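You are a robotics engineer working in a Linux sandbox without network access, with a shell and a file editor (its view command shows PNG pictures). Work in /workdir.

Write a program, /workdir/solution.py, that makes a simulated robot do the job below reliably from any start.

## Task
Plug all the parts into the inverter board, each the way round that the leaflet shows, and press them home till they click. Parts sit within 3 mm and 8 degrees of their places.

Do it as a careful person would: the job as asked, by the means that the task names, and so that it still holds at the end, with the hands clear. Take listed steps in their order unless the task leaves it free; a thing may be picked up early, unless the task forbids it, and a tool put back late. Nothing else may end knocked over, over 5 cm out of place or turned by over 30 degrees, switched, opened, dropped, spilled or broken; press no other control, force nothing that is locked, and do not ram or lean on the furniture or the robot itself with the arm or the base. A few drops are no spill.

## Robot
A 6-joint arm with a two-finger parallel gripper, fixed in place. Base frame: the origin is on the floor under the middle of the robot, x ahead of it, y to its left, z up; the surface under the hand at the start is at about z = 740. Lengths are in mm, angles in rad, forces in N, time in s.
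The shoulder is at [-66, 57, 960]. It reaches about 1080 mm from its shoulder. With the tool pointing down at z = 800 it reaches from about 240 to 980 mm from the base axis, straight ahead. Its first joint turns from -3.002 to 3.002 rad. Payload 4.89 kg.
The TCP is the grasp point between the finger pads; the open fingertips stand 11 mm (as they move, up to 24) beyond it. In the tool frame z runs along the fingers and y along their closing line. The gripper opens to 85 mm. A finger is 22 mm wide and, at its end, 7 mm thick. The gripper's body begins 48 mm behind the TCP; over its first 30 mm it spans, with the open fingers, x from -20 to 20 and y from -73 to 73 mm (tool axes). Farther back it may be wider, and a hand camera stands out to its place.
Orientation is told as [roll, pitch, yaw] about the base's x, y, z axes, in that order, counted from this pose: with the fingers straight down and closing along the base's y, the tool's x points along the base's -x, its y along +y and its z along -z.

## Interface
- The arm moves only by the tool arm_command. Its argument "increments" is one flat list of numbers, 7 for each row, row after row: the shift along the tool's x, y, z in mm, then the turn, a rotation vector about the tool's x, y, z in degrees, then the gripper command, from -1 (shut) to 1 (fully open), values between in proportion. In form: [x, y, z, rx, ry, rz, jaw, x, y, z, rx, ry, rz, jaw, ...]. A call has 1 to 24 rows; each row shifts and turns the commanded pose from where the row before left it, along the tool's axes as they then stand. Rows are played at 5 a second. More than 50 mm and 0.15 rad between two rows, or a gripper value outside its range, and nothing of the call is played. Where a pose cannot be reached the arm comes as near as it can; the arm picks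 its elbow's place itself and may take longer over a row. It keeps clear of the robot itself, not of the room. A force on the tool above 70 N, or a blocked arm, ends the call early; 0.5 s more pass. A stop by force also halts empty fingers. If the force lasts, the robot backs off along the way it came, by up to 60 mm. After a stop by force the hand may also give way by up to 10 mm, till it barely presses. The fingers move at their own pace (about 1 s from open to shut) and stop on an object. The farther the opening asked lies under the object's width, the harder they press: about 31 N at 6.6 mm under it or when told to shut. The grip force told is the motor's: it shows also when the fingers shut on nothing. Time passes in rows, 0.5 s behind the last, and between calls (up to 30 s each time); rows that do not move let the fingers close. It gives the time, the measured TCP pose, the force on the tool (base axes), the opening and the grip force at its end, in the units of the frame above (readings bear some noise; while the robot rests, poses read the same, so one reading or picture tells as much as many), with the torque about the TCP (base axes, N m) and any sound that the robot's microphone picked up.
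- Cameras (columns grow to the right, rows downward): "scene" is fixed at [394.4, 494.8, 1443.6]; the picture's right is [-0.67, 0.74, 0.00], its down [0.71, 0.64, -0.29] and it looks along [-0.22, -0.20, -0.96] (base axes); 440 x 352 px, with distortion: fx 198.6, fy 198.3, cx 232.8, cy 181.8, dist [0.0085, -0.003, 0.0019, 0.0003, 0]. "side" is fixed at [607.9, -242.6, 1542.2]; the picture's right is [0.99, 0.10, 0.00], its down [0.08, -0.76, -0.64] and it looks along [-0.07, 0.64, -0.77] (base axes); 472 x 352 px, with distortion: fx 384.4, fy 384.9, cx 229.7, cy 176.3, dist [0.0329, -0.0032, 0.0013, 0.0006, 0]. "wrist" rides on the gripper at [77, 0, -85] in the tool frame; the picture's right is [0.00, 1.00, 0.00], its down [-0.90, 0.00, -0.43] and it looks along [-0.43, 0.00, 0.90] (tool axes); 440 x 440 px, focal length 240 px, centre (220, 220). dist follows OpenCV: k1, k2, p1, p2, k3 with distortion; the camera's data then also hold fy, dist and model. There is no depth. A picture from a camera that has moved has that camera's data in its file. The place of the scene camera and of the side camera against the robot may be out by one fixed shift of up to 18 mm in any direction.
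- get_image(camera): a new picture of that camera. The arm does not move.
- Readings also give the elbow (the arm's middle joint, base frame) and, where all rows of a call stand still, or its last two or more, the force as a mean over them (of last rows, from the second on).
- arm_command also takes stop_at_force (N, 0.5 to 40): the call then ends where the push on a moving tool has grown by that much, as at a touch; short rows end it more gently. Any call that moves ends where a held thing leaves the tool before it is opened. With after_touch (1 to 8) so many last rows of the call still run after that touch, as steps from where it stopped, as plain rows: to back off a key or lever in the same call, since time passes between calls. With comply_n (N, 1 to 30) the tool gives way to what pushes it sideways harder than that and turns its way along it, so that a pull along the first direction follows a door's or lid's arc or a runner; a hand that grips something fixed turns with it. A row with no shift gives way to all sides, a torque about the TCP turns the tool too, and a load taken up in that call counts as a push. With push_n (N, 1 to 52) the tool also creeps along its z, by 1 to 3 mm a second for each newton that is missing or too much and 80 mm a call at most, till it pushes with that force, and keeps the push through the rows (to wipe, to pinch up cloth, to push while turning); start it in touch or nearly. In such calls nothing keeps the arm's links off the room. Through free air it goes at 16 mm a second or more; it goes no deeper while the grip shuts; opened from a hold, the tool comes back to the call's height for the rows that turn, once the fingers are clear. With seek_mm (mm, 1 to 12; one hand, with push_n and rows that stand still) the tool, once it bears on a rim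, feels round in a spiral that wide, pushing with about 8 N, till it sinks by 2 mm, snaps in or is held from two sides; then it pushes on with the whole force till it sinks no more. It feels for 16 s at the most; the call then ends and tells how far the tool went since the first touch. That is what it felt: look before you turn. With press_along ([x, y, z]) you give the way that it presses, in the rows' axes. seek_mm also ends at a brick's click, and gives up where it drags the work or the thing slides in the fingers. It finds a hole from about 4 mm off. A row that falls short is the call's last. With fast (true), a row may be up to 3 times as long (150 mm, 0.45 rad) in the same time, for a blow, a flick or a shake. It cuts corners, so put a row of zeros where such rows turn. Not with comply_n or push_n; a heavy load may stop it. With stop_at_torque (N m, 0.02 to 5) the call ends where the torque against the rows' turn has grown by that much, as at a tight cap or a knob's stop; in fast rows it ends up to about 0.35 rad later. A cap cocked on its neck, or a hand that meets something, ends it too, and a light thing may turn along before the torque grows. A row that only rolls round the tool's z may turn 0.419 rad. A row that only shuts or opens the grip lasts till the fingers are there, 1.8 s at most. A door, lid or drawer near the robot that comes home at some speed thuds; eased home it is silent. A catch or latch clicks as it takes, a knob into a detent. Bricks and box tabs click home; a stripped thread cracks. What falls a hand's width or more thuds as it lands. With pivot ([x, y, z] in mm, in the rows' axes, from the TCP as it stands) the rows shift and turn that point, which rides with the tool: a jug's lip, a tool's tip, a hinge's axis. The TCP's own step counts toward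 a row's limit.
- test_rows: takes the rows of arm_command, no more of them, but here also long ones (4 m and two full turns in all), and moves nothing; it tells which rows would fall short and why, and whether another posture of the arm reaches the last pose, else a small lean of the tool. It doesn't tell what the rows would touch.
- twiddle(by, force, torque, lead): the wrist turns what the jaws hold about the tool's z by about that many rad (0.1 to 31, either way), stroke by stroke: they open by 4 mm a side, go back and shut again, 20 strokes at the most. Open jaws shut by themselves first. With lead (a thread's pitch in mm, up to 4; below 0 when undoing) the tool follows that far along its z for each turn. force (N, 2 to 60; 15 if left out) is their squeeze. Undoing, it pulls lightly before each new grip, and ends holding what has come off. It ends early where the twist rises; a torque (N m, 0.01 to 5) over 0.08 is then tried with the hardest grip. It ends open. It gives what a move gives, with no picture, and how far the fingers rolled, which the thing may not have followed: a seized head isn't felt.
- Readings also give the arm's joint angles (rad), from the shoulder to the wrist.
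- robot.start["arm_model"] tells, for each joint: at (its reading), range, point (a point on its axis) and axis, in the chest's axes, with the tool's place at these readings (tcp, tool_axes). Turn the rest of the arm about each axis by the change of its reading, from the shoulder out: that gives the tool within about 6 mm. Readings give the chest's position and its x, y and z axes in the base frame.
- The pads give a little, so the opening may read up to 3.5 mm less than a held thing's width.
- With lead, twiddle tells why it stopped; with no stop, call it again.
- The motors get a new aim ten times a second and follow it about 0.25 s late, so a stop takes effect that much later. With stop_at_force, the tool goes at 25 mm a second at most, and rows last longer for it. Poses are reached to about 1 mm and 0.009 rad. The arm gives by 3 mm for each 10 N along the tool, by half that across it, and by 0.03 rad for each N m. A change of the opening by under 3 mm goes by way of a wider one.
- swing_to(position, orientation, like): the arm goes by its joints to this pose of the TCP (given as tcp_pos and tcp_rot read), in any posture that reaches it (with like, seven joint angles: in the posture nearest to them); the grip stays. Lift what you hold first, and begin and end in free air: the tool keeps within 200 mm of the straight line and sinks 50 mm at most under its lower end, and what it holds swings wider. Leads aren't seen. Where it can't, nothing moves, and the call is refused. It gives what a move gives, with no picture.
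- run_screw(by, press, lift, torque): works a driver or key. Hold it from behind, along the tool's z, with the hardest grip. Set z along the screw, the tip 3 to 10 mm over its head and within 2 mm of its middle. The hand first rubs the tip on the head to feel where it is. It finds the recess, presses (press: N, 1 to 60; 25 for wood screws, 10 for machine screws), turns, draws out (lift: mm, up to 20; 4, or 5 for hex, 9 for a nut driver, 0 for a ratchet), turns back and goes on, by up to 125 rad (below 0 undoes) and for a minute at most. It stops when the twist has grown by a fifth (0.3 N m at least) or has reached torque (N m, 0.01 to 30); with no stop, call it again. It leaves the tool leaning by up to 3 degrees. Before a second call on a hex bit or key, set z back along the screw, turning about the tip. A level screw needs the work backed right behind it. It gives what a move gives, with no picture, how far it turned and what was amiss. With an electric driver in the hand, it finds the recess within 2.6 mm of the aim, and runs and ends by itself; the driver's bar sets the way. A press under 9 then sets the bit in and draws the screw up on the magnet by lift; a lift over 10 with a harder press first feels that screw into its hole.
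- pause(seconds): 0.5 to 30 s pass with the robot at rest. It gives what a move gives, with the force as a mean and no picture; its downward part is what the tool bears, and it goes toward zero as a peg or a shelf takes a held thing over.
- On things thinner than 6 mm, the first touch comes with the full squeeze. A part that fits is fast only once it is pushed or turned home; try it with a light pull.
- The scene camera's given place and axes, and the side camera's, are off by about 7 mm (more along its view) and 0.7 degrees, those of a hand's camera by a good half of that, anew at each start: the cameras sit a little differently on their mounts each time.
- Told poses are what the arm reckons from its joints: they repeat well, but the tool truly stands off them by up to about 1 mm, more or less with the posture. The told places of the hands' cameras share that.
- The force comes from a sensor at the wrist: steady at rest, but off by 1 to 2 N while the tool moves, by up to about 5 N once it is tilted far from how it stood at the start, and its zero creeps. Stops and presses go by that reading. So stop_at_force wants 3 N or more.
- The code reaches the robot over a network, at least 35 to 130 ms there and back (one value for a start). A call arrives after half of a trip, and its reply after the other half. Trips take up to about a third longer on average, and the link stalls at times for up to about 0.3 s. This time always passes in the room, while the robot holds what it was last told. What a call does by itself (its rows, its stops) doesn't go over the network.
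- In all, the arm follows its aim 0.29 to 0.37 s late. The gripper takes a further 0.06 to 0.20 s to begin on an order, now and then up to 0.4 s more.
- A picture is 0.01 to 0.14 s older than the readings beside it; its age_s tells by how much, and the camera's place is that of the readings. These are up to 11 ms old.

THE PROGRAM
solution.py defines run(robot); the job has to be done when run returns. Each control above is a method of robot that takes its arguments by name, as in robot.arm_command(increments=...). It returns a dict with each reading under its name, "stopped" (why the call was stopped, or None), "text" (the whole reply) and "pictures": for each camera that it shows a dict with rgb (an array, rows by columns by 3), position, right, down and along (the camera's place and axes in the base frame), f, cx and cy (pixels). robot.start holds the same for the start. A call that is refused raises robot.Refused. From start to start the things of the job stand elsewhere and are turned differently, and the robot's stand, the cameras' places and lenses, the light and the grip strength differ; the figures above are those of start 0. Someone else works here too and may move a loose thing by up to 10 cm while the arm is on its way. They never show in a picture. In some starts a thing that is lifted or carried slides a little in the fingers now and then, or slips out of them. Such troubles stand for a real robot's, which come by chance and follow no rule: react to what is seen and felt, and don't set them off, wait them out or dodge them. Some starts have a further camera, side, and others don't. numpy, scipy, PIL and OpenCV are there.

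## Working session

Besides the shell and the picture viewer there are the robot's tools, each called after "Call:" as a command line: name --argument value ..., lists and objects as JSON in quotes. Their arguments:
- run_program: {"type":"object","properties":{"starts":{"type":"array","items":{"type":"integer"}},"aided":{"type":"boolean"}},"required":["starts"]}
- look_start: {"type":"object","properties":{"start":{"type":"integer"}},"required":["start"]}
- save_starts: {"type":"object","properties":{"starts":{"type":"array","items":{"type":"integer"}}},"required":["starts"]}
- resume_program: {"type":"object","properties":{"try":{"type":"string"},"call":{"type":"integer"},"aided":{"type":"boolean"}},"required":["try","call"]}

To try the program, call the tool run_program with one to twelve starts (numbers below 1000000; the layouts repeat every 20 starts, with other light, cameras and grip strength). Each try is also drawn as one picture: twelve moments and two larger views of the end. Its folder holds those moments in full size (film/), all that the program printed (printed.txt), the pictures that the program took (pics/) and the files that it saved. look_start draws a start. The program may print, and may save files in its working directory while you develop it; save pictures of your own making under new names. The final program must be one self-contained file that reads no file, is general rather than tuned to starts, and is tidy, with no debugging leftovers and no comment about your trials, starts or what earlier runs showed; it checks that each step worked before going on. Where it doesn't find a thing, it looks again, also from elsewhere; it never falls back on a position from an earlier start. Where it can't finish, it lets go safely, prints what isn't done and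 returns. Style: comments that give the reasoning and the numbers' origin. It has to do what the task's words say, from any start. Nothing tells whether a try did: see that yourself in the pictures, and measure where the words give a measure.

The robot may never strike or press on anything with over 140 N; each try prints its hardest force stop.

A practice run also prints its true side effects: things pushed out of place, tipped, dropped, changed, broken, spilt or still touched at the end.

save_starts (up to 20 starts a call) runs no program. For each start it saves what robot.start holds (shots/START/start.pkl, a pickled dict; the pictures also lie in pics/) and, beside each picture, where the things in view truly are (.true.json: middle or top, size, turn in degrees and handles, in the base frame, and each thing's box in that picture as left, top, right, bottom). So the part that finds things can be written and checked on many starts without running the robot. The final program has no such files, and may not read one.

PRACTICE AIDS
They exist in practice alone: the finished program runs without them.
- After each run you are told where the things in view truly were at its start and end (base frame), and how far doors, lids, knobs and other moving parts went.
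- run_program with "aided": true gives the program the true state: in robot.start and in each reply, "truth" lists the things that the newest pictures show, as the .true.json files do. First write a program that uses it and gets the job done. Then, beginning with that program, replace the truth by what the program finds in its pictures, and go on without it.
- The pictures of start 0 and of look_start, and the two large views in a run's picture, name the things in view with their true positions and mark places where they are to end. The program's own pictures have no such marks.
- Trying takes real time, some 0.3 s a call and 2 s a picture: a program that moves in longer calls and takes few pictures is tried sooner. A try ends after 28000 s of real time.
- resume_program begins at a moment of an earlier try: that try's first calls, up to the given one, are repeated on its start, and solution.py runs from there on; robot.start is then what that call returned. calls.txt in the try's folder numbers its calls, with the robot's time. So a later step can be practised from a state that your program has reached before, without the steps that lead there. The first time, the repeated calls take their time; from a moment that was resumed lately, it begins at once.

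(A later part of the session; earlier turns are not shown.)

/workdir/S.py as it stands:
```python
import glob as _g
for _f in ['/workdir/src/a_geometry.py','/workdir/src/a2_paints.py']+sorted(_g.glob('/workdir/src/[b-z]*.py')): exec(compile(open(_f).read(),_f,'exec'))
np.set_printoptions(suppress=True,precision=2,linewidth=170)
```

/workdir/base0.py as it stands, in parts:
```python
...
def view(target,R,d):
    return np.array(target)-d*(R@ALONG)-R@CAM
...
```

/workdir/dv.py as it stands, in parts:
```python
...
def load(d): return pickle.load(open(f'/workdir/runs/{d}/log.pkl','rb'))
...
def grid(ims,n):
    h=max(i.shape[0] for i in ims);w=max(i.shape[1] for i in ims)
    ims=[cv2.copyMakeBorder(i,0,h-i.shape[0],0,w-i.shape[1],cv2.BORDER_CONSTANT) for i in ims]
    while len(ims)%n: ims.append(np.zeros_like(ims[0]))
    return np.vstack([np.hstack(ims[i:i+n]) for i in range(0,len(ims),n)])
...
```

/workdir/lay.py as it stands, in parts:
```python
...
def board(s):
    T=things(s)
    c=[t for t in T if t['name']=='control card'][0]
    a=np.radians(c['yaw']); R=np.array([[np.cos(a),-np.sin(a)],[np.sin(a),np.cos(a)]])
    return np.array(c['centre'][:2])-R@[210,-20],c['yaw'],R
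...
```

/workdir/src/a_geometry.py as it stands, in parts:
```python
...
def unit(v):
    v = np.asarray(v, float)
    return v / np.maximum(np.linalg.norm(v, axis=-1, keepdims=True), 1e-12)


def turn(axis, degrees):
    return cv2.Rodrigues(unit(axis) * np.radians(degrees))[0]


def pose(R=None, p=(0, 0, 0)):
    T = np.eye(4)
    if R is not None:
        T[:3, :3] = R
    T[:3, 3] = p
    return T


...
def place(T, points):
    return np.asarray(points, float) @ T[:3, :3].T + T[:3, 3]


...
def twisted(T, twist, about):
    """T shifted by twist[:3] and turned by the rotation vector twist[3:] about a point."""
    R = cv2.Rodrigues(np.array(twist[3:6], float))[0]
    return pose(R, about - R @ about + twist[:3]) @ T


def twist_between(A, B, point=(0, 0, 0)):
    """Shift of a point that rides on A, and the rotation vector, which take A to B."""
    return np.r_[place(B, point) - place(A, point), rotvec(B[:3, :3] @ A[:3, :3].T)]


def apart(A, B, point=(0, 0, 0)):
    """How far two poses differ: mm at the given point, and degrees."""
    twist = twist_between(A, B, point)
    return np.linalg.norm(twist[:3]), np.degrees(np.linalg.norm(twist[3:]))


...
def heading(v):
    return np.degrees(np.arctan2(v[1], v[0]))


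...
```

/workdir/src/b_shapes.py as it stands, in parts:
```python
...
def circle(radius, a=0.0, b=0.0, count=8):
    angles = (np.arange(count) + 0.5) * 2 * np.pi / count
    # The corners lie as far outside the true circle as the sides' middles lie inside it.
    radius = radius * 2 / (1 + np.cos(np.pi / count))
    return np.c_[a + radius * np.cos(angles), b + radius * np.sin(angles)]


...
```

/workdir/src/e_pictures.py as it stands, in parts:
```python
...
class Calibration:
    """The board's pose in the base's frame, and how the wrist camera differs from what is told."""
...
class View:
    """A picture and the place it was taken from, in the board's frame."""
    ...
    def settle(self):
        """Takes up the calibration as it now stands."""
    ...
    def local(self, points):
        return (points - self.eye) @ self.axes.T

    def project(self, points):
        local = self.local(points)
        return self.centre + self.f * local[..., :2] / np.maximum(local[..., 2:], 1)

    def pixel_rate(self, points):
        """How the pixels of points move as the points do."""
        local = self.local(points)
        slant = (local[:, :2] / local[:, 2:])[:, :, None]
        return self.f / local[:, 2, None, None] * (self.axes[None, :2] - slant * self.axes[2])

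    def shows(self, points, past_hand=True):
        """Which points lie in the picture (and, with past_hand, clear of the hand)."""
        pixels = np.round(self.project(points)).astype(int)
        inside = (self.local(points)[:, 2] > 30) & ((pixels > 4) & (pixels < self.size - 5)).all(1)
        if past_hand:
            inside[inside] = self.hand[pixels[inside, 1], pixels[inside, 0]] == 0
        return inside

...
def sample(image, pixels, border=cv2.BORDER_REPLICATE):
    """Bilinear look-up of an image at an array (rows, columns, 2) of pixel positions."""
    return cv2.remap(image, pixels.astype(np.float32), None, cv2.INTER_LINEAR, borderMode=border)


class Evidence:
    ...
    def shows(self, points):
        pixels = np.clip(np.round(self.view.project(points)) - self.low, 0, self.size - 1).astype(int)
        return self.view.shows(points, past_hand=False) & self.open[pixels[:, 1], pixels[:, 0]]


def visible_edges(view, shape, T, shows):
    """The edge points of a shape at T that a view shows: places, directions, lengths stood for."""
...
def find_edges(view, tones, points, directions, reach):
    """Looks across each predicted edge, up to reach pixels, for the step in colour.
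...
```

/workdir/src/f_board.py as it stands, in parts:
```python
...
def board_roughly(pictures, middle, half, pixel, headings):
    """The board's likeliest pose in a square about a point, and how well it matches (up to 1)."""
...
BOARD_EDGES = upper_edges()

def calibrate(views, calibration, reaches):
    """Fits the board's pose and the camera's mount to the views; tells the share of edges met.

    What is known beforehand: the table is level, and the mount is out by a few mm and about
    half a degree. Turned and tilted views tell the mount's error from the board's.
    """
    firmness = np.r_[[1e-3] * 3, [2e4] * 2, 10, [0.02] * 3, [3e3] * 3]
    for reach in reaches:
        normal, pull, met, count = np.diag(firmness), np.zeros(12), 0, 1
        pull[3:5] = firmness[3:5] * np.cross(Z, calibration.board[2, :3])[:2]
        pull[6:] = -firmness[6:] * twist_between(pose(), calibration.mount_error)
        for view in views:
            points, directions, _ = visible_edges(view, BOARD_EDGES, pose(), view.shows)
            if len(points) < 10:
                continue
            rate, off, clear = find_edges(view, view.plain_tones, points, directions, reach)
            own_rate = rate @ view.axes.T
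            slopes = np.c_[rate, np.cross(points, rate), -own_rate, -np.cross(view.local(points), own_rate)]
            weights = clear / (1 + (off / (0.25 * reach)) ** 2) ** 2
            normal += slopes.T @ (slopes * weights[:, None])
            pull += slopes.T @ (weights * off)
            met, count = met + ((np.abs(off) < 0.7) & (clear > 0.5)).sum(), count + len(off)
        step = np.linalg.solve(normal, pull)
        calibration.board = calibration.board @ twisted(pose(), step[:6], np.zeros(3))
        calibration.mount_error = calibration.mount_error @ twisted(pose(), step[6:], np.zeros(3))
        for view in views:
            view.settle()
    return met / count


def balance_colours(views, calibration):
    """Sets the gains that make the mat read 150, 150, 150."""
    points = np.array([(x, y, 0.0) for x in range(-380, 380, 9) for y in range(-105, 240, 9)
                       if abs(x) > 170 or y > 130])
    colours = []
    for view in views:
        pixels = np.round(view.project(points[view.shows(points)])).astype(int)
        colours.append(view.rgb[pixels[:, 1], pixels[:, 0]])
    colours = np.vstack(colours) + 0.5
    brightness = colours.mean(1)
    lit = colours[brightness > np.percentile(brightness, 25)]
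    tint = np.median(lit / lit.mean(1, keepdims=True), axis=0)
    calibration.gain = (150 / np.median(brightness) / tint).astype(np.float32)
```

```bash
cd /workdir && cat dv.py lay.py base1.py t2.py test_rough.py colours.py && ls runs runs/004_start0 && python3 lay.py | head -70
```

```text
import pickle,cv2,numpy as np
from base0 import *
def load(d): return pickle.load(open(f'/workdir/runs/{d}/log.pkl','rb'))
up=lambda im,f:cv2.resize(im,None,fx=f,fy=f,interpolation=cv2.INTER_CUBIC)
def gam(im,g=0.7): return (255*(im/255.)**g).astype(np.uint8)
def grid(ims,n):
    h=max(i.shape[0] for i in ims);w=max(i.shape[1] for i in ims)
    ims=[cv2.copyMakeBorder(i,0,h-i.shape[0],0,w-i.shape[1],cv2.BORDER_CONSTANT) for i in ims]
    while len(ims)%n: ims.append(np.zeros_like(ims[0]))
    return np.vstack([np.hstack(ims[i:i+n]) for i in range(0,len(ims),n)])
def im_of(l): return np.ascontiguousarray(l[1]['pictures']['wrist']['rgb'][:,:,::-1])
import json,glob,pickle,numpy as np
def things(s):
    T={}
    for f in glob.glob(f'/workdir/shots/{s}/pics/*.true.json'):
        for t in json.load(open(f))['things']:
            T[(t['name'],tuple(t['centre']))]=t
    return [t for k,t in sorted(T.items())]
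def board(s):
    T=things(s)
    c=[t for t in T if t['name']=='control card'][0]
    a=np.radians(c['yaw']); R=np.array([[np.cos(a),-np.sin(a)],[np.sin(a),np.cos(a)]])
    return np.array(c['centre'][:2])-R@[210,-20],c['yaw'],R
if __name__=='__main__':
  for s in range(20):
    o,y,R=board(s)
    b=[t['centre'] for t in things(s) if 'main' in t['name']]
    print('START',s,o.round(),y,b)
    out=[]
    for t in things(s):
        if 'main' in t['name']: continue
        p=R.T@(np.array(t['centre'][:2])-o)
        if 'card' in t['name'] and t['tilt']<5 and t['yaw']==y: continue
        out.append(f"{t['name'].split()[0][:3]}{t['name'].split()[1][:3]}({p[0]:.0f},{p[1]:.0f},z{t['foot_top_z'][0]:.0f},t{t['tilt']},r{np.hypot(*t['centre'][:2]):.0f})")
    print('   ',' '.join(out))
import pickle,time
for f in ['a_geometry','b_shapes','c_kinematics']: exec(open(f'/workdir/src_old/{f}.py').read())
np.set_printoptions(suppress=True,precision=2,linewidth=160)
class Lost(Exception): pass
class Arm:
    def __init__(s,robot):
        s.r=robot; s.note(robot.start); s.aim=s.T.copy(); s.w=s.reply['gripper_width'] if s.reply['grasp_force']<5 else 0; s.log=[]
    def note(s,r):
        s.reply=r; s.T=pose(Rotation.from_euler('xyz',r['tcp_rot']).as_matrix()@TOOL_DOWN,r['tcp_pos'])
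    def play(s,poses,rest=0,**k):
        poses=list(poses)+[poses[-1] if len(poses) else s.aim]*rest
        for i in range(0,len(poses),24):
            rows=[];A=s.aim
            for B in poses[i:i+24]:
                D=inverse(A)@B; rows+=[*D[:3,3],*np.degrees(rotvec(D[:3,:3])),min(1,s.w/42.5-1)]; A=B
            s.note(s.r.arm_command(increments=[float(x) for x in rows],**k)); s.aim=A
            if s.reply['stopped'] or 'push_n' in k:
                s.aim=pose(A[:3,:3],s.T[:3,3]) if apart(A,s.T)[1]<1 else s.T.copy()
                if 'as much as was asked' not in (s.reply['stopped'] or 'as much as was asked'): print('STOP',s.reply['text'],apart(A,s.T)); raise Lost()
                break
        return s.reply
    def line(s,T,step=45,rest=1,**k):
        d,a=apart(s.aim,T); n=max(1,int(np.ceil(max(d/step,a/8))))
        return s.play([between(s.aim,T,(i+1)/n) for i in range(n)],rest,**k)
    def swing(s,T,rest=1):
        qa,qb=np.delete(s.reply["joint angles"],2),joints_for(T); assert qb is not None
        n=2
        while True:
            P=[pose(chain(qa+(qb-qa)*i/n)[0][:3,:3],between(s.aim,T,i/n)[:3,3]) for i in range(n+1)]
            if all(apart(a,b)[0]<48 and apart(a,b)[1]<8.3 for a,b in zip(P,P[1:])): break
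            n+=1
        return s.play(P[1:-1]+[T],rest)
    def grip(s,w): s.w=w; return s.play([s.aim],1)
    def pic(s,tag=''):
        r=s.r.get_image(camera='wrist'); s.log.append((tag,dict(r),dict(s.reply))); return r
    def save(s): pickle.dump(s.log,open('log.pkl','wb'))
    def show(s,tag,Bd):
        r=s.reply; extra=[l for l in r['text'].split('\n') if not l.split(':')[0] in('t','tcp_pos','tcp_rot','ft_force','torque','gripper_width','grasp_force','joint angles','elbow','chest position','chest axes',"joints allow a turn about the tool's z of")]
        print(tag,r['t'],place(inverse(Bd),s.T[:3,3]),'F',np.array(r['ft_force'])@Bd[:3,:3],'M',np.array(r['torque'])@Bd[:3,:3],'w',r['gripper_width'],r['grasp_force'],extra,{k:v for k,v in r.items() if 'sound' in k or 'hear' in k})
def tip(w): return 11+np.sqrt(57.5**2-(37-(85.4-w)/2)**2)-44
def grasp(close,down,tipc,w):
    y=unit(close);z=unit(down); return pose(np.array([np.cross(y,z),y,z]).T,np.array(tipc)-z*tip(w))
def run(robot):
    a=Arm(robot); Bd=pose(turn(Z,-45.016),[615,331.72,746.7])
    PP={k:[T for s,T in L if s==0] for k,(p,L) in pickle.load(open('/workdir/parts.pkl','rb')).items()}
    s=np.sqrt(.5)
    jobs=[('round capacitor',(-94,58,38),30,6,X,-Z,[0,0,20]),
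          ('current sensor',(95,8,39),30,6.5,X,[0,-s,-s],[0,-5+7.8,17-7.8]),
          ('black relay',(100,-36,41),26,8.7,Y,-Z,[0,0,8]),
          ('yellow fuse',(0,-68,44),29,11.5,-X,[0,s,-s],[0,2.2-7.8,15-7.8]),
          ('green terminal block',(55,-72,41),17,8.4,Y,-Z,[0,0,6]),
          ('orange terminal block',(-112,-73,41),17,8.4,Y,-Z,[0,0,6])]
    for name,seat,w,pl,c,d,tc in jobs[2:]+jobs[:1]:
      try:
          Tp=PP[name][0]; Ts=Bd@pose(None,seat); ok=None
          for sg in (1,-1):
              G=grasp(sg*np.array(c),d,tc,w)
              if (Tp@G)[2,0]>-0.2 and joints_for(Tp@G) is not None and joints_for(Ts@G) is not None: ok=G;break
          if ok is None: print(name,'no ik'); continue
          print(name,joints_for(Tp@G),joints_for(Ts@G))
          a.w=w+14; P=Tp@G
          a.swing(pose(P[:3,:3],[*P[:2,3],880])); a.line(shifted(P,30*Z)); a.line(P,step=10); a.show('at',Bd); a.pic('open')
          a.grip(0); a.show('grip',Bd)
          a.line(shifted(P,25*Z),step=10); a.show('lift',Bd); a.pic('held')
          a.line(pose(P[:3,:3],[*P[:2,3],880])); S=Ts@G
          a.swing(pose(S[:3,:3],[*S[:2,3],880])); a.line(shifted(S,(pl+25)*Z)); a.line(shifted(S,(pl+4)*Z),step=7,rest=2); print('want',place(inverse(Bd),S[:3,3])); a.show('hover',Bd); a.pic('hover')
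          a.line(shifted(S,-3*Z),step=1.5,rest=0,stop_at_force=5); a.show('touch',Bd); n=0
          for i in range(14):
              a.line(shifted(a.aim,-2*Z),rest=1); a.show(' push',Bd)
              if n or 'heard' in a.reply: n+=1
              if a.reply['ft_force'][2]>36 or n>2: break
          a.pic('pushed')
          a.line(pose(a.aim[:3,:3],[*a.aim[:2,3],a.T[2,3]])); a.show('relax',Bd)
          a.grip(w+7); a.line(shifted(a.aim,-30*a.aim[:3,2]),step=10); a.pic('left'); a.line(pose(a.aim[:3,:3],[*a.aim[:2,3],880]))
          a.save()
      except Lost:
          a.play([a.aim],2); a.show('after',Bd); print(apart(a.aim,a.T)); a.aim=a.T.copy()
from S import *
import pickle,lay,time
for s in range(20):
    d=pickle.load(open(f'shots/{s}/start.pkl','rb')); o,y,R=lay.board(s); out=''
    for cams in (('scene','side','wrist'),('scene','wrist'),('scene',)):
        t=time.time(); T,m=board_roughly([d['pictures'][c] for c in cams],(200,0),1300,10,range(0,360,5))
        out+=f' | {(T[:2,3]-o).round()} {(heading(T[:3,0])-y+180)%360-180:.0f} {m:.2f} {time.time()-t:.1f}s'
    print(s,out)
import devlib as D, dv, pickle
from S import *
cams=dict(zip((0,7,3,10),pickle.load(open('board3.pkl','rb'))[1])); PP=pickle.load(open('parts.pkl','rb'))
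NM={'round capacitor':'capacitor','black relay':'relay','yellow fuse':'fuse'}
KD={k.name:k for k in KINDS}; data={}
for s in (0,7,3,10):
    L=dv.load(f'004_start{s}'); Tb,cam=cams[s]
    def look(v,P):
        x=v.project(P).round().astype(int); return cv2.GaussianBlur(v.rgb,(0,0),0.7)[x[:,1],x[:,0]].astype(float)
    g=np.array([(u,w,0) for u in range(-380,380,9) for w in range(-105,240,9) if abs(u)>170 or w>130],float); M=[]
    tb=np.array([(u,w,-8) for u in range(-550,550,15) for w in range(-350,-130,15)],float); TB=[]
    pc=np.array([(u,w,30.5) for u in range(-130,130,5) for w in range(-80,80,5)],float); pc=pc[BOARD.gap(pc+[0,0,5])>4]; PC=[]
    for l in L:
        v=D.DV(l[1]['pictures']['wrist']); v.set(cam['fix'])
        for G,o in ((g,M),(tb,TB),(pc,PC)):
            P=place(Tb,G); P=P[v.shows(P)]; o.append(look(v,P))
    mat=np.median(np.vstack(M),0); print(s,mat); gain=150/mat
    for n,o in (('mat',M),('table',TB),('pcb',PC)): data.setdefault(n,{})[s]=np.vstack(o)*gain
    for name,(p,fits) in PP.items():
        for s2,T in fits:
            if s2!=s: continue
            sh=KD[NM.get(name,name)].shape; skin,seen=sh.skin(2.0); 
            inner=np.linalg.norm(skin[:,None,:3]-sh.edges[None,:,:3],axis=2).min(1)>1.6
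            for l in L:
                if l[0]!=name: continue
                v=D.DV(l[1]['pictures']['wrist']); v.set(cam['fix']); eye=place(inverse(T),v.eye); d=unit(eye-sh.middle)
                ok=inner&(skin[:,3:6]@d>0.3)&~sh.hides(skin[:,:3]+0.7*skin[:,3:6],eye)&v.shows(place(T,skin[:,:3]))&(skin[:,2]>(2 if 'card' in name else -99))
                c=look(v,place(T,skin[ok,:3]))*gain
                for n,i in PAINT.items():
                    m=skin[ok,7]==i
                    if m.any(): data.setdefault(n,{}).setdefault(s,np.zeros((0,3))); data[n][s]=np.vstack([data[n][s],c[m]])
for n,d in data.items():
    for s,c in d.items():
        e=unit(np.median(unit(c),0)); al=c@e; res=np.sqrt(np.maximum((c*c).sum(1)-al*al,0)); m=np.median(al)
        print(f'{n:7s}{s:3d} n={len(c):6d}',(e*m).round(),'bright',np.percentile(al/m,[2,10,90,98]),'res',np.percentile(res,[50,80,95]),'ang',np.percentile(res/al,[50,80,95]))
print()
for n,d in data.items():
    c=np.vstack(list(d.values())); L=c.max(1)+1e-3; a=c[:,0]-(c[:,1]+c[:,2])/2; b=(c[:,1]-c[:,2])*.866; m=np.hypot(a,b); h0=np.arctan2(np.median(b),np.median(a))
    dh=np.degrees((np.arctan2(b,a)-h0+np.pi)%(2*np.pi)-np.pi)
    print(f'{n:7s} hue {np.degrees(h0):5.0f}',np.percentile(dh,[5,20,80,95]).round(),'sat',np.percentile(m/L,[3,10,50,90,97]),'val',np.percentile(L,[3,10,50,90,97]).round())
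runs:
002_start1
003_start0
004_start0
004_start10
004_start3
004_start7
005_start0
006_start0
007_start0
008_start0
009_start0

runs/004_start0:
calls.txt
film
film.png
log.pkl
pics
printed.txt
solution.py
START 0 [615. 332.] -45.0 []
    blarel(203,-68,z748,t0,r724) cursen(253,-70,z748,t90,r751) greter(88,154,z748,t0,r872) orater(-280,-107,z748,t0,r568) rincho(247,194,z746,t93,r973) roucap(-441,-68,z740,t0,r647) roucap(-206,-58,z748,t0,r611) roucap(-156,155,z748,t0,r825) yelfus(-413,50,z738,t87,r750) yelfus(-26,-115,z746,t87,r581)
START 1 [686. 332.] -45.0 []
    blarel(191,-107,z748,t0,r755) cursen(-1,153,z748,t90,r907) greter(235,196,z748,t0,r1036) orater(-171,-74,z748,t0,r650) rincho(315,196,z746,t93,r1076) roucap(-432,25,z740,t0,r766) roucap(-284,167,z748,t0,r887) roucap(47,189,z748,t0,r955) yelfus(-386,-62,z746,t87,r671) yelfus(-150,163,z746,t87,r888)
START 2 [580. 368.] -45.0 [[580.0, 368.0, 770.0]]
    blarel(76,211,z748,t0,r910) cursen(391,45,z748,t90,r896) greter(144,190,z748,t0,r909) orater(-179,-81,z748,t0,r590) rincho(215,-89,z746,t93,r686) roucap(-287,-107,z748,t0,r579) roucap(-223,-78,z748,t0,r596) roucap(-165,211,z748,t0,r880) yelfus(-386,-156,z738,t87,r565) yelfus(-239,153,z746,t87,r828)
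START 3 [ 570. -250.] -90.0 [[570.0, -250.0, 770.0]]
    blarel(166,177,z748,t0,r855) cursen(18,152,z748,t90,r770) greter(431,134,z740,t0,r979) orater(-168,-141,z740,t90,r437) rincho(352,-79,z746,t93,r777) roucap(-225,-78,z748,t0,r493) roucap(-122,136,z748,t0,r718) roucap(-258,210,z748,t0,r780) yelfus(-409,57,z738,t83,r647) yelfus(-73,158,z746,t87,r749)
START 4 [ 570. -200.] -90.0 [[570.0, -200.0, 770.0]]
    blarel(72,173,z748,t0,r791) cursen(295,-101,z748,t90,r682) greter(159,54,z748,t0,r720) orater(-293,156,z748,t0,r732) rincho(356,-20,z746,t93,r782) roucap(-377,-166,z740,t0,r441) roucap(-230,-148,z737,t90,r423) roucap(-5,201,z748,t0,r795) yelfus(-181,-79,z746,t87,r491) yelfus(-249,207,z746,t87,r779)
START 5 [300. 570.] 0.0 []
    blarel(138,193,z748,t0,r880) cursen(294,-95,z748,t90,r761) greter(252,202,z748,t0,r949) orater(-303,-145,z740,t90,r425) rincho(421,109,z738,t93,r990) roucap(-265,156,z748,t0,r727) roucap(-194,-110,z748,t0,r472) roucap(-112,198,z748,t0,r791) yelfus(-275,-58,z746,t87,r513) yelfus(-240,-42,z746,t87,r531)
START 6 [615. 262.] -45.0 []
    blarel(91,175,z748,t0,r865) cursen(180,-113,z748,t90,r664) greter(39,165,z748,t0,r836) orater(-173,-74,z748,t0,r551) rincho(414,39,z739,t81,r935) roucap(-327,-141,z737,t90,r485) roucap(-271,-79,z748,t0,r541) roucap(-209,170,z748,t0,r790) yelfus(-115,166,z746,t87,r797) yelfus(-19,196,z746,t87,r848)
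START 7 [250. 570.] 0.0 [[250.0, 570.0, 770.0]]
    blarel(122,-149,z740,t90,r562) cursen(283,204,z748,t90,r940) greter(137,108,z748,t0,r781) orater(-73,137,z748,t0,r729) rincho(293,-52,z746,t93,r750) roucap(-304,205,z748,t0,r777) roucap(-184,193,z748,t0,r766) roucap(-123,-142,z737,t90,r446) yelfus(-346,-110,z746,t87,r470) yelfus(-52,176,z746,t87,r772)
START 8 [651. 368.] -45.0 []
    blarel(153,184,z748,t0,r971) cursen(298,-90,z748,t90,r803) greter(269,166,z748,t0,r1002) orater(-400,-66,z740,t0,r684) rincho(243,-71,z746,t93,r786) roucap(-238,-91,z748,t0,r630) roucap(-185,-96,z748,t0,r625) roucap(-222,180,z748,t0,r900) yelfus(-290,-108,z746,t87,r618) yelfus(-404,75,z740,t100,r820)
START 9 [ 570. -150.] -90.0 [[570.0, -150.0, 770.0]]
    blarel(382,-21,z748,t0,r764) cursen(302,-64,z748,t90,r678) greter(376,-71,z748,t0,r725) orater(-404,-27,z740,t0,r599) rincho(82,213,z746,t93,r817) roucap(-411,94,z740,t0,r713) roucap(-133,135,z748,t0,r705) roucap(-30,171,z748,t0,r751) yelfus(-392,-93,z740,t101,r535) yelfus(-301,-64,z746,t87,r528)
START 10 [580. 297.] -45.0 []
    blarel(418,-135,z740,t0,r786) cursen(294,-101,z748,t90,r716) greter(177,13,z748,t90,r737) orater(-378,-91,z748,t0,r557) rincho(241,208,z746,t93,r938) roucap(-206,-74,z748,t0,r546) roucap(-197,162,z748,t0,r781) roucap(-131,194,z748,t0,r816) yelfus(-402,1,z740,t90,r653) yelfus(-199,75,z748,t95,r694)
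START 11 [686. 332.] -45.0 []
    blarel(-53,137,z748,t0,r879) cursen(49,138,z748,t90,r908) greter(322,-46,z748,t0,r884) orater(-405,85,z740,t0,r819) rincho(200,-72,z746,t93,r788) roucap(-427,-89,z734,t90,r655) roucap(-186,167,z748,t0,r888) roucap(-131,160,z748,t0,r887) yelfus(-297,-62,z746,t87,r659) yelfus(-183,-98,z746,t87,r625)
START 12 [615. 403.] -45.0 [[615.0, 403.0, 770.0]]
    blarel(-65,-149,z740,t90,r576) cursen(155,141,z748,t90,r913) greter(194,-77,z748,t0,r728) orater(-254,-64,z748,t0,r664) rincho(412,53,z736,t101,r955) roucap(-421,107,z737,t90,r869) roucap(-205,-107,z748,t0,r615) roucap(30,131,z748,t0,r870) yelfus(-242,163,z746,t87,r887) yelfus(-206,165,z746,t87,r886)
START 13 [580. 297.] -45.0 []
    blarel(-99,214,z748,t0,r840) cursen(226,-62,z748,t90,r702) greter(123,131,z748,t0,r817) orater(-207,-38,z748,t0,r581) rincho(177,215,z746,t93,r916) roucap(-305,-108,z748,t0,r523) roucap(-62,160,z748,t0,r791) roucap(5,202,z748,t0,r847) yelfus(-435,-9,z738,t87,r654) yelfus(-124,138,z746,t87,r762)
START 14 [ 569. -200.] -90.0 [[570.0, -200.0, 770.0]]
    blarel(163,-77,z748,t0,r611) cursen(427,35,z740,t90,r871) greter(240,-85,z748,t0,r654) orater(-241,-104,z748,t0,r467) rincho(342,-97,z746,t93,r719) roucap(-324,-62,z748,t0,r522) roucap(-447,110,z740,t0,r723) roucap(-202,158,z748,t0,r727) yelfus(-408,-59,z736,t73,r551) yelfus(-141,131,z746,t87,r702)
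START 15 [580. 368.] -45.0 [[580.0, 368.0, 770.0]]
    blarel(246,200,z748,t0,r956) cursen(400,57,z740,t99,r912) greter(192,193,z748,t0,r928) orater(-247,-87,z748,t0,r591) rincho(173,-70,z746,t93,r681) roucap(-415,48,z740,t0,r765) roucap(-150,207,z748,t0,r877) roucap(72,200,z748,t0,r898) yelfus(-115,131,z746,t87,r802) yelfus(-26,113,z746,t87,r792)
START 16 [300. 570.] 0.0 [[300.0, 570.0, 770.0]]
    blarel(-76,165,z748,t0,r768) cursen(383,-42,z748,t90,r863) greter(36,135,z748,t0,r781) orater(-446,0,z740,t0,r588) rincho(199,170,z746,t93,r893) roucap(-450,90,z740,t0,r677) roucap(-242,206,z748,t0,r778) roucap(-236,-153,z737,t90,r422) yelfus(-297,192,z746,t87,r762) yelfus(-173,191,z746,t87,r772)
START 17 [300. 520.] 0.0 [[300.0, 520.0, 770.0]]
    blarel(448,-82,z740,t0,r867) cursen(278,-57,z748,t90,r741) greter(259,161,z748,t0,r881) orater(-288,-71,z748,t0,r449) rincho(279,-106,z746,t93,r712) roucap(-351,-60,z748,t0,r463) roucap(-343,-158,z737,t90,r365) roucap(124,135,z748,t0,r780) yelfus(-128,114,z746,t87,r657) yelfus(-33,156,z746,t87,r727)
START 18 [ 569. -250.] -90.0 []
    blarel(287,203,z748,t0,r940) cursen(422,-3,z740,t90,r879) greter(316,-63,z748,t0,r759) orater(-441,34,z740,t0,r633) rincho(140,211,z746,t93,r872) roucap(-324,-55,z748,t0,r519) roucap(-424,-51,z737,t90,r546) roucap(-154,216,z748,t0,r791) yelfus(-308,-99,z746,t87,r474) yelfus(-185,161,z746,t87,r733)
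START 19 [580. 297.] -45.0 [[580.0, 297.0, 770.0]]
    blarel(442,175,z740,t0,r1022) cursen(65,159,z748,t90,r822) greter(150,139,z748,t0,r836) orater(-215,-96,z748,t0,r524) rincho(381,-23,z744,t96,r833) roucap(-216,186,z748,t0,r806) roucap(-162,162,z748,t0,r783) roucap(21,214,z748,t0,r863) yelfus(-409,44,z736,t74,r696) yelfus(-115,211,z746,t87,r835)
```

View /workdir/start0/pics/000_side.png

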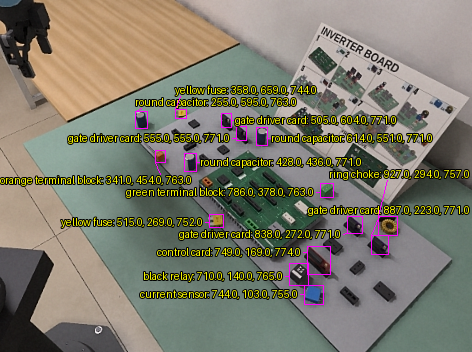

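```bash
cd /workdir && export OMP_NUM_THREADS=1 && cat > test_cal.py <<'EOF'
from S import *
import pickle,lay,time,dv
cams=dict(zip((0,7,3,10),pickle.load(open('board3.pkl','rb'))[1]))
def overlay(v,placed,f=2,col=(0,0,255),im=None):
    if im is None: im=dv.up(np.ascontiguousarray(v.rgb[:,:,::-1]),f)
    for sh,T in placed:
        p,_,_=visible_edges(v,sh,T,lambda P:v.shows(P,False))
        for x in (v.project(p)+0.5)*f-0.5: cv2.circle(im,(int(x[0]*8),int(x[1]*8)),4,col,-1,cv2.LINE_AA,3)
    return im
if __name__=='__main__':
  out={}
  for s in (0,7,3,10):
    L=dv.load(f'004_start{s}'); print([l[0] for l in L] if s==0 else '')
    d=pickle.load(open(f'shots/{s}/start.pkl','rb'))
    c=Calibration(); t=time.time()
    c.board,m=board_roughly(list(d['pictures'].values()),(200,0),1300,10,range(0,360,5))
    h=heading(c.board[:3,0])
    over=[l[1]['pictures']['wrist'] for l in L if l[0]=='over']
    T,m2=board_roughly(over[:1],c.board[:2,3],560,4,np.arange(h-7,h+7.1,1)); print(m,m2,apart(c.board,cams[s][0]),apart(T,cams[s][0]),time.time()-t); c.board=T
    V=[View(l[1]['pictures']['wrist'],85,c) for l in L if l[0] in('over','board','boardc','nest')]
    print(len(V),calibrate(V[:1],c,[6,6,4,4]),apart(c.board,cams[s][0]))
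    print(calibrate(V,c,[8,8,6,6,4,4,3,3,2,2]),apart(c.board,cams[s][0]),twist_between(pose(),c.mount_error)*[1,1,1,57,57,57],c.board[:3,3],time.time()-t)
    balance_colours(V,c); print(c.gain)
    out[s]=c.__dict__
    if s==7: cv2.imwrite('v/cal.png',dv.grid([overlay(v,[(BOARD_EDGES,pose())]) for v in V[-4:]],2))
  pickle.dump(out,open('cal.pkl','wb'))
EOF
python3 test_cal.py
```

```text
['over', 'leaf', 'leaf', 'leaf', 'leaf', 'leaf', 'leaf', 'leaf', 'leaf', 'leaf', 'board', 'board', 'board', 'board', 'board', 'board', 'board', 'board', 'boardc', 'boardc', 'boardc', 'boardc', 'boardc', 'boardc', 'boardc', 'boardc', 'boardc', 'nest', 'nest', 'nest', 'nest', 'nest', 'nest', 'nest', 'nest', 'nest', 'nest', 'nest', 'nest', 'gate driver card', 'gate driver card', 'gate driver card', 'gate driver card', 'gate driver card', 'gate driver card', 'gate driver card', 'gate driver card', 'gate driver card', 'round capacitor', 'round capacitor', 'round capacitor', 'round capacitor', 'round capacitor', 'round capacitor', 'round capacitor', 'round capacitor', 'round capacitor', 'ring choke', 'ring choke', 'ring choke', 'current sensor', 'current sensor', 'current sensor', 'current sensor', 'current sensor', 'current sensor', 'current sensor', 'current sensor', 'current sensor', 'control card', 'control card', 'control card', 'control card', 'control card', 'control card', 'control card', 'control card', 'control card', 'black relay', 'black relay', 'black relay', 'black relay', 'black relay', 'black relay', 'black relay', 'black relay', 'black relay', 'yellow fuse', 'yellow fuse', 'yellow fuse', 'yellow fuse', 'yellow fuse', 'yellow fuse', 'yellow fuse', 'yellow fuse', 'yellow fuse', 'orange terminal block', 'orange terminal block', 'orange terminal block', 'orange terminal block',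 'orange terminal block', 'orange terminal block', 'orange terminal block', 'orange terminal block', 'orange terminal block', 'green terminal block', 'green terminal block', 'green terminal block', 'green terminal block', 'green terminal block', 'green terminal block', 'green terminal block', 'green terminal block']
0.8425348401069641 0.675938069820404 (np.float64(2.623161418179267), np.float64(0.0419724878073299)) (np.float64(3.7689573384119237), np.float64(0.9851164158098249)) 0.6691181659698486
30 0.4048370136698212 (np.float64(2.231748756440016), np.float64(0.677008689836367))
0.8190192122115975 (np.float64(0.7335699522203712), np.float64(0.034754245236571536)) [-2.21  1.32  2.7  -0.55 -0.13  0.  ] [614.96 331.66 745.97] 2.383362054824829
[1.28 1.21 1.14]

0.8619429469108582 0.6869083642959595 (np.float64(14.51880666195368), np.float64(0.03760412092469482)) (np.float64(7.268436475625592), np.float64(1.0273478932021263)) 0.6307480335235596
30 0.3029661016949153 (np.float64(10.228532479412522), np.float64(1.0228411484748767))
0.2091350320679494 (np.float64(9.33394702137155), np.float64(0.9719252031921223)) [-0.88 -0.42 -1.55 -0.3  -0.03  0.12] [250.04 578.66 745.18] 2.3377134799957275
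[1.07 1.06 1.03]

0.8237906098365784 0.6830905675888062 (np.float64(13.938667013783903), np.float64(0.09981884962716767)) (np.float64(11.286837774867463), np.float64(0.9814221301037406)) 0.6512517929077148
29 0.2632696390658174 (np.float64(11.649442639501704), np.float64(1.0392570168607458))
0.17473167182099328 (np.float64(10.131489783296852), np.float64(1.2550985340796645)) [-0.7  -0.77 -2.97 -0.02 -0.44 -0.33] [ 579.73 -249.79  742.29] 2.300243377685547
[1.18 1.16 1.14]

0.7935177087783813 0.6886836886405945 (np.float64(15.51969954046002), np.float64(0.08144444977550128)) (np.float64(7.632255767827217), np.float64(0.08144444977550128)) 0.6743555068969727
30 0.35881104033970274 (np.float64(8.089584980875989), np.float64(0.0877390413615772))
0.29579472558802566 (np.float64(7.271331024633548), np.float64(0.14484722645439335)) [-1.14 -0.13 -0.4  -0.1   0.23 -0.22] [585.65 302.04 747.36] 2.454561471939087
[1.29 1.33 1.41]
```

```bash
cd /workdir && export OMP_NUM_THREADS=1 && python3 - <<'EOF'
import re
s=open('src/f_board.py').read()
s=s.replace('''def calibrate(views''','''def board_closely(view, calibration):
    """Shifts the board's rough pose to where its edges lie on the most steps in colour."""
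    points, directions, _ = visible_edges(view, BOARD_EDGES, pose(), view.shows)
    rate = view.pixel_rate(points)
    across = unit(np.einsum("nij,nj->ni", rate, directions))[:, ::-1] * [1, -1]
    # How clear the step is, for each edge point, at every distance across its edge.
    offsets = np.arange(-24, 24.01, 0.5)
    profile = sample(view.plain_tones, view.project(points)[:, None] + offsets[:, None] * across[:, None])
    step = ((profile[:, 4:] - profile[:, :-4]) ** 2).sum(2)
    clear = step / (step + (3 * FAINT_STEP) ** 2)
    rate = np.einsum("ni,nij->nj", across, rate)
    slopes = np.c_[rate[:, :2], np.cross(points, rate)[:, 2]]
    shifts = np.arange(-20, 20.1, 1.25)
    best = (-1, None)
    for angle in np.radians(np.arange(-2.4, 2.5, 0.3)):
        moves = np.array(list(itertools.product(shifts, shifts, [angle])))
        index = np.clip(np.round(2 * moves @ slopes.T).astype(int) + clear.shape[1] // 2, 0, clear.shape[1] - 1)
        merit = clear[np.arange(len(points)), index].mean(1)
        if merit.max() > best[0]:
            best = merit.max(), moves[merit.argmax()]
    x, y, angle = best[1]
    calibration.board = calibration.board @ pose(turn(Z, np.degrees(angle)), (x, y, 0))
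    view.settle()


def calibrate(views''')
open('src/f_board.py','w').write(s)
s=open('test_cal.py').read()
s=s.replace("print([l[0] for l in L] if s==0 else '')","print()").replace("    print(len(V),","    board_closely(V[0],c); print(apart(c.board,cams[s][0]),time.time()-t); [v.settle() for v in V]\n    print(len(V),").replace('[6,6,4,4]','[3,3,2,2]')
open('test_cal.py','w').write(s)
EOF
python3 test_cal.py
```

```text
0.8425348401069641 0.675938069820404 (np.float64(2.623161418179267), np.float64(0.0419724878073299)) (np.float64(3.7689573384119237), np.float64(0.9851164158098249)) 0.6757009029388428
(np.float64(8.245509076540008), np.float64(0.3863143333593669)) 0.8606483936309814
30 0.7928496319663512 (np.float64(3.429985950017513), np.float64(0.06191869166969646))
0.6293419444929307 (np.float64(1.4826756056343575), np.float64(0.09120120033864154)) [-1.1   0.02  2.   -0.68 -0.16  0.  ] [613.54 331.66 746.47] 2.603585720062256
[1.29 1.21 1.14]

0.8619429469108582 0.6869083642959595 (np.float64(14.51880666195368), np.float64(0.03760412092469482)) (np.float64(7.268436475625592), np.float64(1.0273478932021263)) 0.6308822631835938
(np.float64(1.9414685156705676), np.float64(0.17495182477020774)) 0.800917387008667
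30 0.828421052631579 (np.float64(4.181679926519252), np.float64(0.2578649732593746))
0.8419276691469112 (np.float64(0.32807006096841923), np.float64(0.016425319932694207)) [-1.93  0.76 -2.56  0.12  0.1   0.35] [250.16 569.46 746.25] 2.4673869609832764
[1.06 1.05 1.02]

0.8237906098365784 0.6830905675888062 (np.float64(13.938667013783903), np.float64(0.09981884962716767)) (np.float64(11.286837774867463), np.float64(0.9814221301037406)) 0.646481990814209
(np.float64(2.4328314483277222), np.float64(0.1236381159944912)) 0.8167786598205566
29 0.5047318611987381 (np.float64(4.321550665402392), np.float64(0.17192324813525028))
0.19601176254365008 (np.float64(3.196657870637473), np.float64(0.45617268591043975)) [-0.29  0.48 -1.45  0.04  0.24  0.21] [ 569.87 -247.1   746.95] 2.393441915512085
[1.18 1.16 1.14]

0.7935177087783813 0.6886836886405945 (np.float64(15.51969954046002), np.float64(0.08144444977550128)) (np.float64(7.632255767827217), np.float64(0.08144444977550128)) 0.6583640575408936
(np.float64(1.9884349364751512), np.float64(0.9120111757189361)) 0.8370640277862549
30 0.7191129883843717 (np.float64(0.6910702034317934), np.float64(0.584026047067548))
0.7753219631047685 (np.float64(0.23528222725848663), np.float64(0.09935638014118164)) [-1.31 -0.06 -0.01 -0.08  0.27 -0.48] [580.54 296.88 746.92] 2.5907256603240967
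[1.28 1.32 1.4 ]
```

View /workdir/v/cal.png

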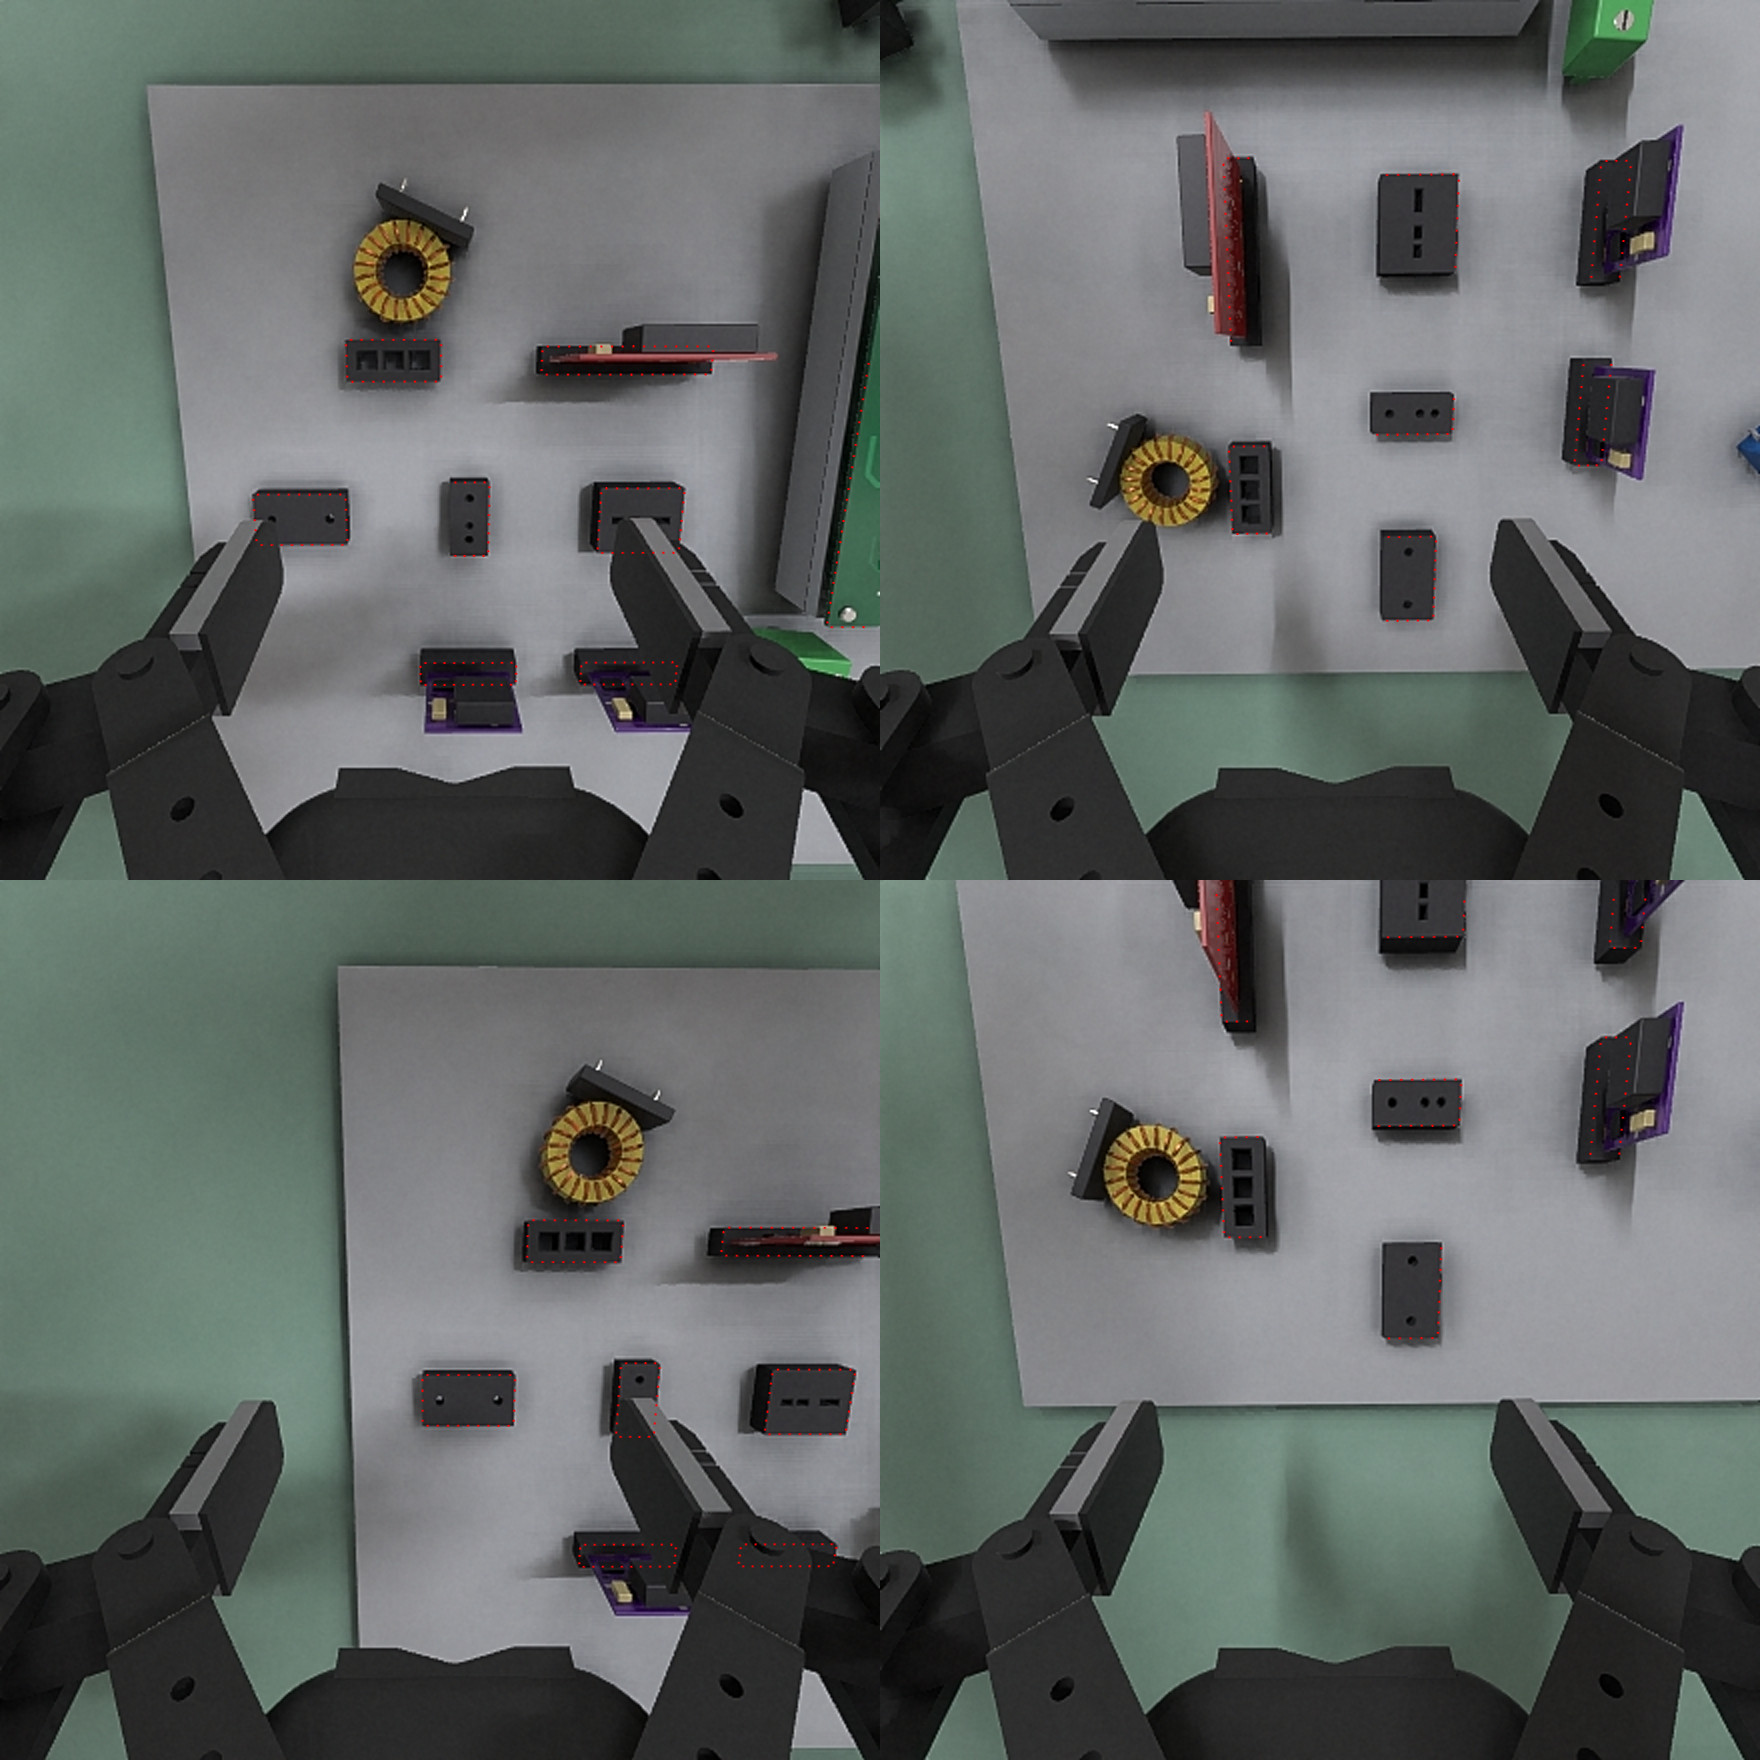

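```bash
cd /workdir && export OMP_NUM_THREADS=1 && python3 - <<'EOF'
s=open('src/f_board.py').read()
a=s.index('def board_closely'); b=s.index('def balance_colours')
s=s[:a]+'''def likeliest_move(view, points, directions, slack):
    """The level move, of up to slack mm, that lays the edge points on the most steps in colour."""
    rate = view.pixel_rate(points)
    across = unit(np.einsum("nij,nj->ni", rate, directions))[:, ::-1] * [1, -1]
    offsets = np.arange(-30, 30.01, 0.5)
    profile = sample(view.plain_tones, view.project(points)[:, None] + offsets[:, None] * across[:, None])
    step = ((profile[:, 4:] - profile[:, :-4]) ** 2).sum(2)
    clear = step / (step + (3 * FAINT_STEP) ** 2)
    rate, middle = np.einsum("ni,nij->nj", across, rate), points.mean(0)
    slopes = np.c_[rate[:, :2], np.cross(points - middle, rate)[:, 2]]
    shifts = np.linspace(-slack, slack, 21)
    moves = np.array(list(itertools.product(shifts, shifts, np.linspace(-slack, slack, 9) / 500)))
    index = np.clip(np.round(2 * moves @ slopes.T).astype(int) + clear.shape[1] // 2, 0, clear.shape[1] - 1)
    x, y, angle = moves[clear[np.arange(len(points)), index].sum(1).argmax()]
    return twisted(pose(), np.array([x, y, 0, 0, 0, angle]), middle)


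def calibrate(views, calibration, slacks):
    """Fits the board's pose and the camera's mount to the views; tells the share of edges met.

    There is a round for each slack: how far (mm) a view may be from agreeing with the rest.
    What is known beforehand: the table is level, and the mount is out by a few mm and about
    half a degree. Turned and tilted views tell the mount's error from the board's.
    """
    firmness = np.r_[[1e-3] * 3, [2e6] * 2, 10, [0.3] * 3, [3e4] * 3]
    for slack in slacks:
        normal, pull, met, count = np.diag(firmness), np.zeros(12), 0, 1
        pull[3:5] = firmness[3:5] * np.cross(Z, calibration.board[2, :3])[:2]
        pull[6:] = -firmness[6:] * twist_between(pose(), calibration.mount_error)
        for view in views:
            points, directions, _ = visible_edges(view, BOARD_EDGES, pose(), view.shows)
            if len(points) < 40:
                continue
            moved = place(likeliest_move(view, points, directions, slack), points) if slack else points
            rate, off, clear = find_edges(view, view.plain_tones, moved, directions, 3 if slack else 2)
            weights = clear / (1 + (off / (1.2 if slack else 0.6)) ** 2) ** 2
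            met, count = met + ((np.abs(off) < 0.7) & (clear > 0.5)).sum(), count + len(off)
            off = off + (rate * (moved - points)).sum(1)
            own_rate = rate @ view.axes.T
            slopes = np.c_[rate, np.cross(points, rate), -own_rate, -np.cross(view.local(points), own_rate)]
            normal += slopes.T @ (slopes * weights[:, None])
            pull += slopes.T @ (weights * off)
        step = np.linalg.solve(normal, pull)
        calibration.board = calibration.board @ twisted(pose(), step[:6], np.zeros(3))
        calibration.mount_error = calibration.mount_error @ twisted(pose(), step[6:], np.zeros(3))
        for view in views:
            view.settle()
    return met / count


'''+s[b:]
open('src/f_board.py','w').write(s)
s=open('test_cal.py').read()
s=s.replace("    board_closely(V[0],c); print(apart(c.board,cams[s][0]),time.time()-t); [v.settle() for v in V]\n","").replace('[3,3,2,2]','[20,6,3,0]').replace('[8,8,6,6,4,4,3,3,2,2]','[10,5,2,0,0,0]').replace("    print(calibrate(V,","    [v.settle() for v in V]; print(calibrate(V,")
open('test_cal.py','w').write(s)
EOF
python3 test_cal.py
```

```text
0.8425348401069641 0.675938069820404 (np.float64(2.623161418179267), np.float64(0.0419724878073299)) (np.float64(3.7689573384119237), np.float64(0.9851164158098249)) 0.8579010963439941
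30 0.7665615141955836 (np.float64(3.525973726374255), np.float64(0.0744640145199629))
0.8201842913558578 (np.float64(0.6990530340713093), np.float64(0.0231458652658351)) [-2.22  1.34  2.67 -0.55 -0.13 -0.01] [614.99 331.68 746.  ] 4.0510852336883545
[1.28 1.21 1.14]

0.8619429469108582 0.6869083642959595 (np.float64(14.51880666195368), np.float64(0.03760412092469482)) (np.float64(7.268436475625592), np.float64(1.0273478932021263)) 0.7904970645904541
30 0.8033648790746583 (np.float64(4.060609280167004), np.float64(0.2106619542870953))
0.843239034518557 (np.float64(0.3272831844225642), np.float64(0.019135440919132593)) [-1.93  0.75 -2.55  0.12  0.1   0.34] [250.16 569.46 746.25] 3.560749053955078
[1.06 1.05 1.02]

0.8237906098365784 0.6830905675888062 (np.float64(13.938667013783903), np.float64(0.09981884962716767)) (np.float64(11.286837774867463), np.float64(0.9814221301037406)) 0.8192567825317383
29 0.508937960042061 (np.float64(5.637702587773959), np.float64(0.14233217197757697))
0.7477674503371605 (np.float64(0.9454384133155377), np.float64(0.08254703848983012)) [-2.7  -1.05 -7.53  0.02 -0.25  0.23] [ 570.68 -250.29  745.72] 3.787039041519165
[1.16 1.15 1.13]

0.7935177087783813 0.6886836886405945 (np.float64(15.51969954046002), np.float64(0.08144444977550128)) (np.float64(7.632255767827217), np.float64(0.08144444977550128)) 0.7870442867279053
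30 0.70042194092827 (np.float64(0.7519986889053043), np.float64(0.5445515725233611))
0.7745533769063181 (np.float64(0.2258321462624503), np.float64(0.09283577349050647)) [-1.31 -0.02  0.   -0.07  0.27 -0.48] [580.55 296.91 746.93] 3.534517765045166
[1.27 1.31 1.39]
```

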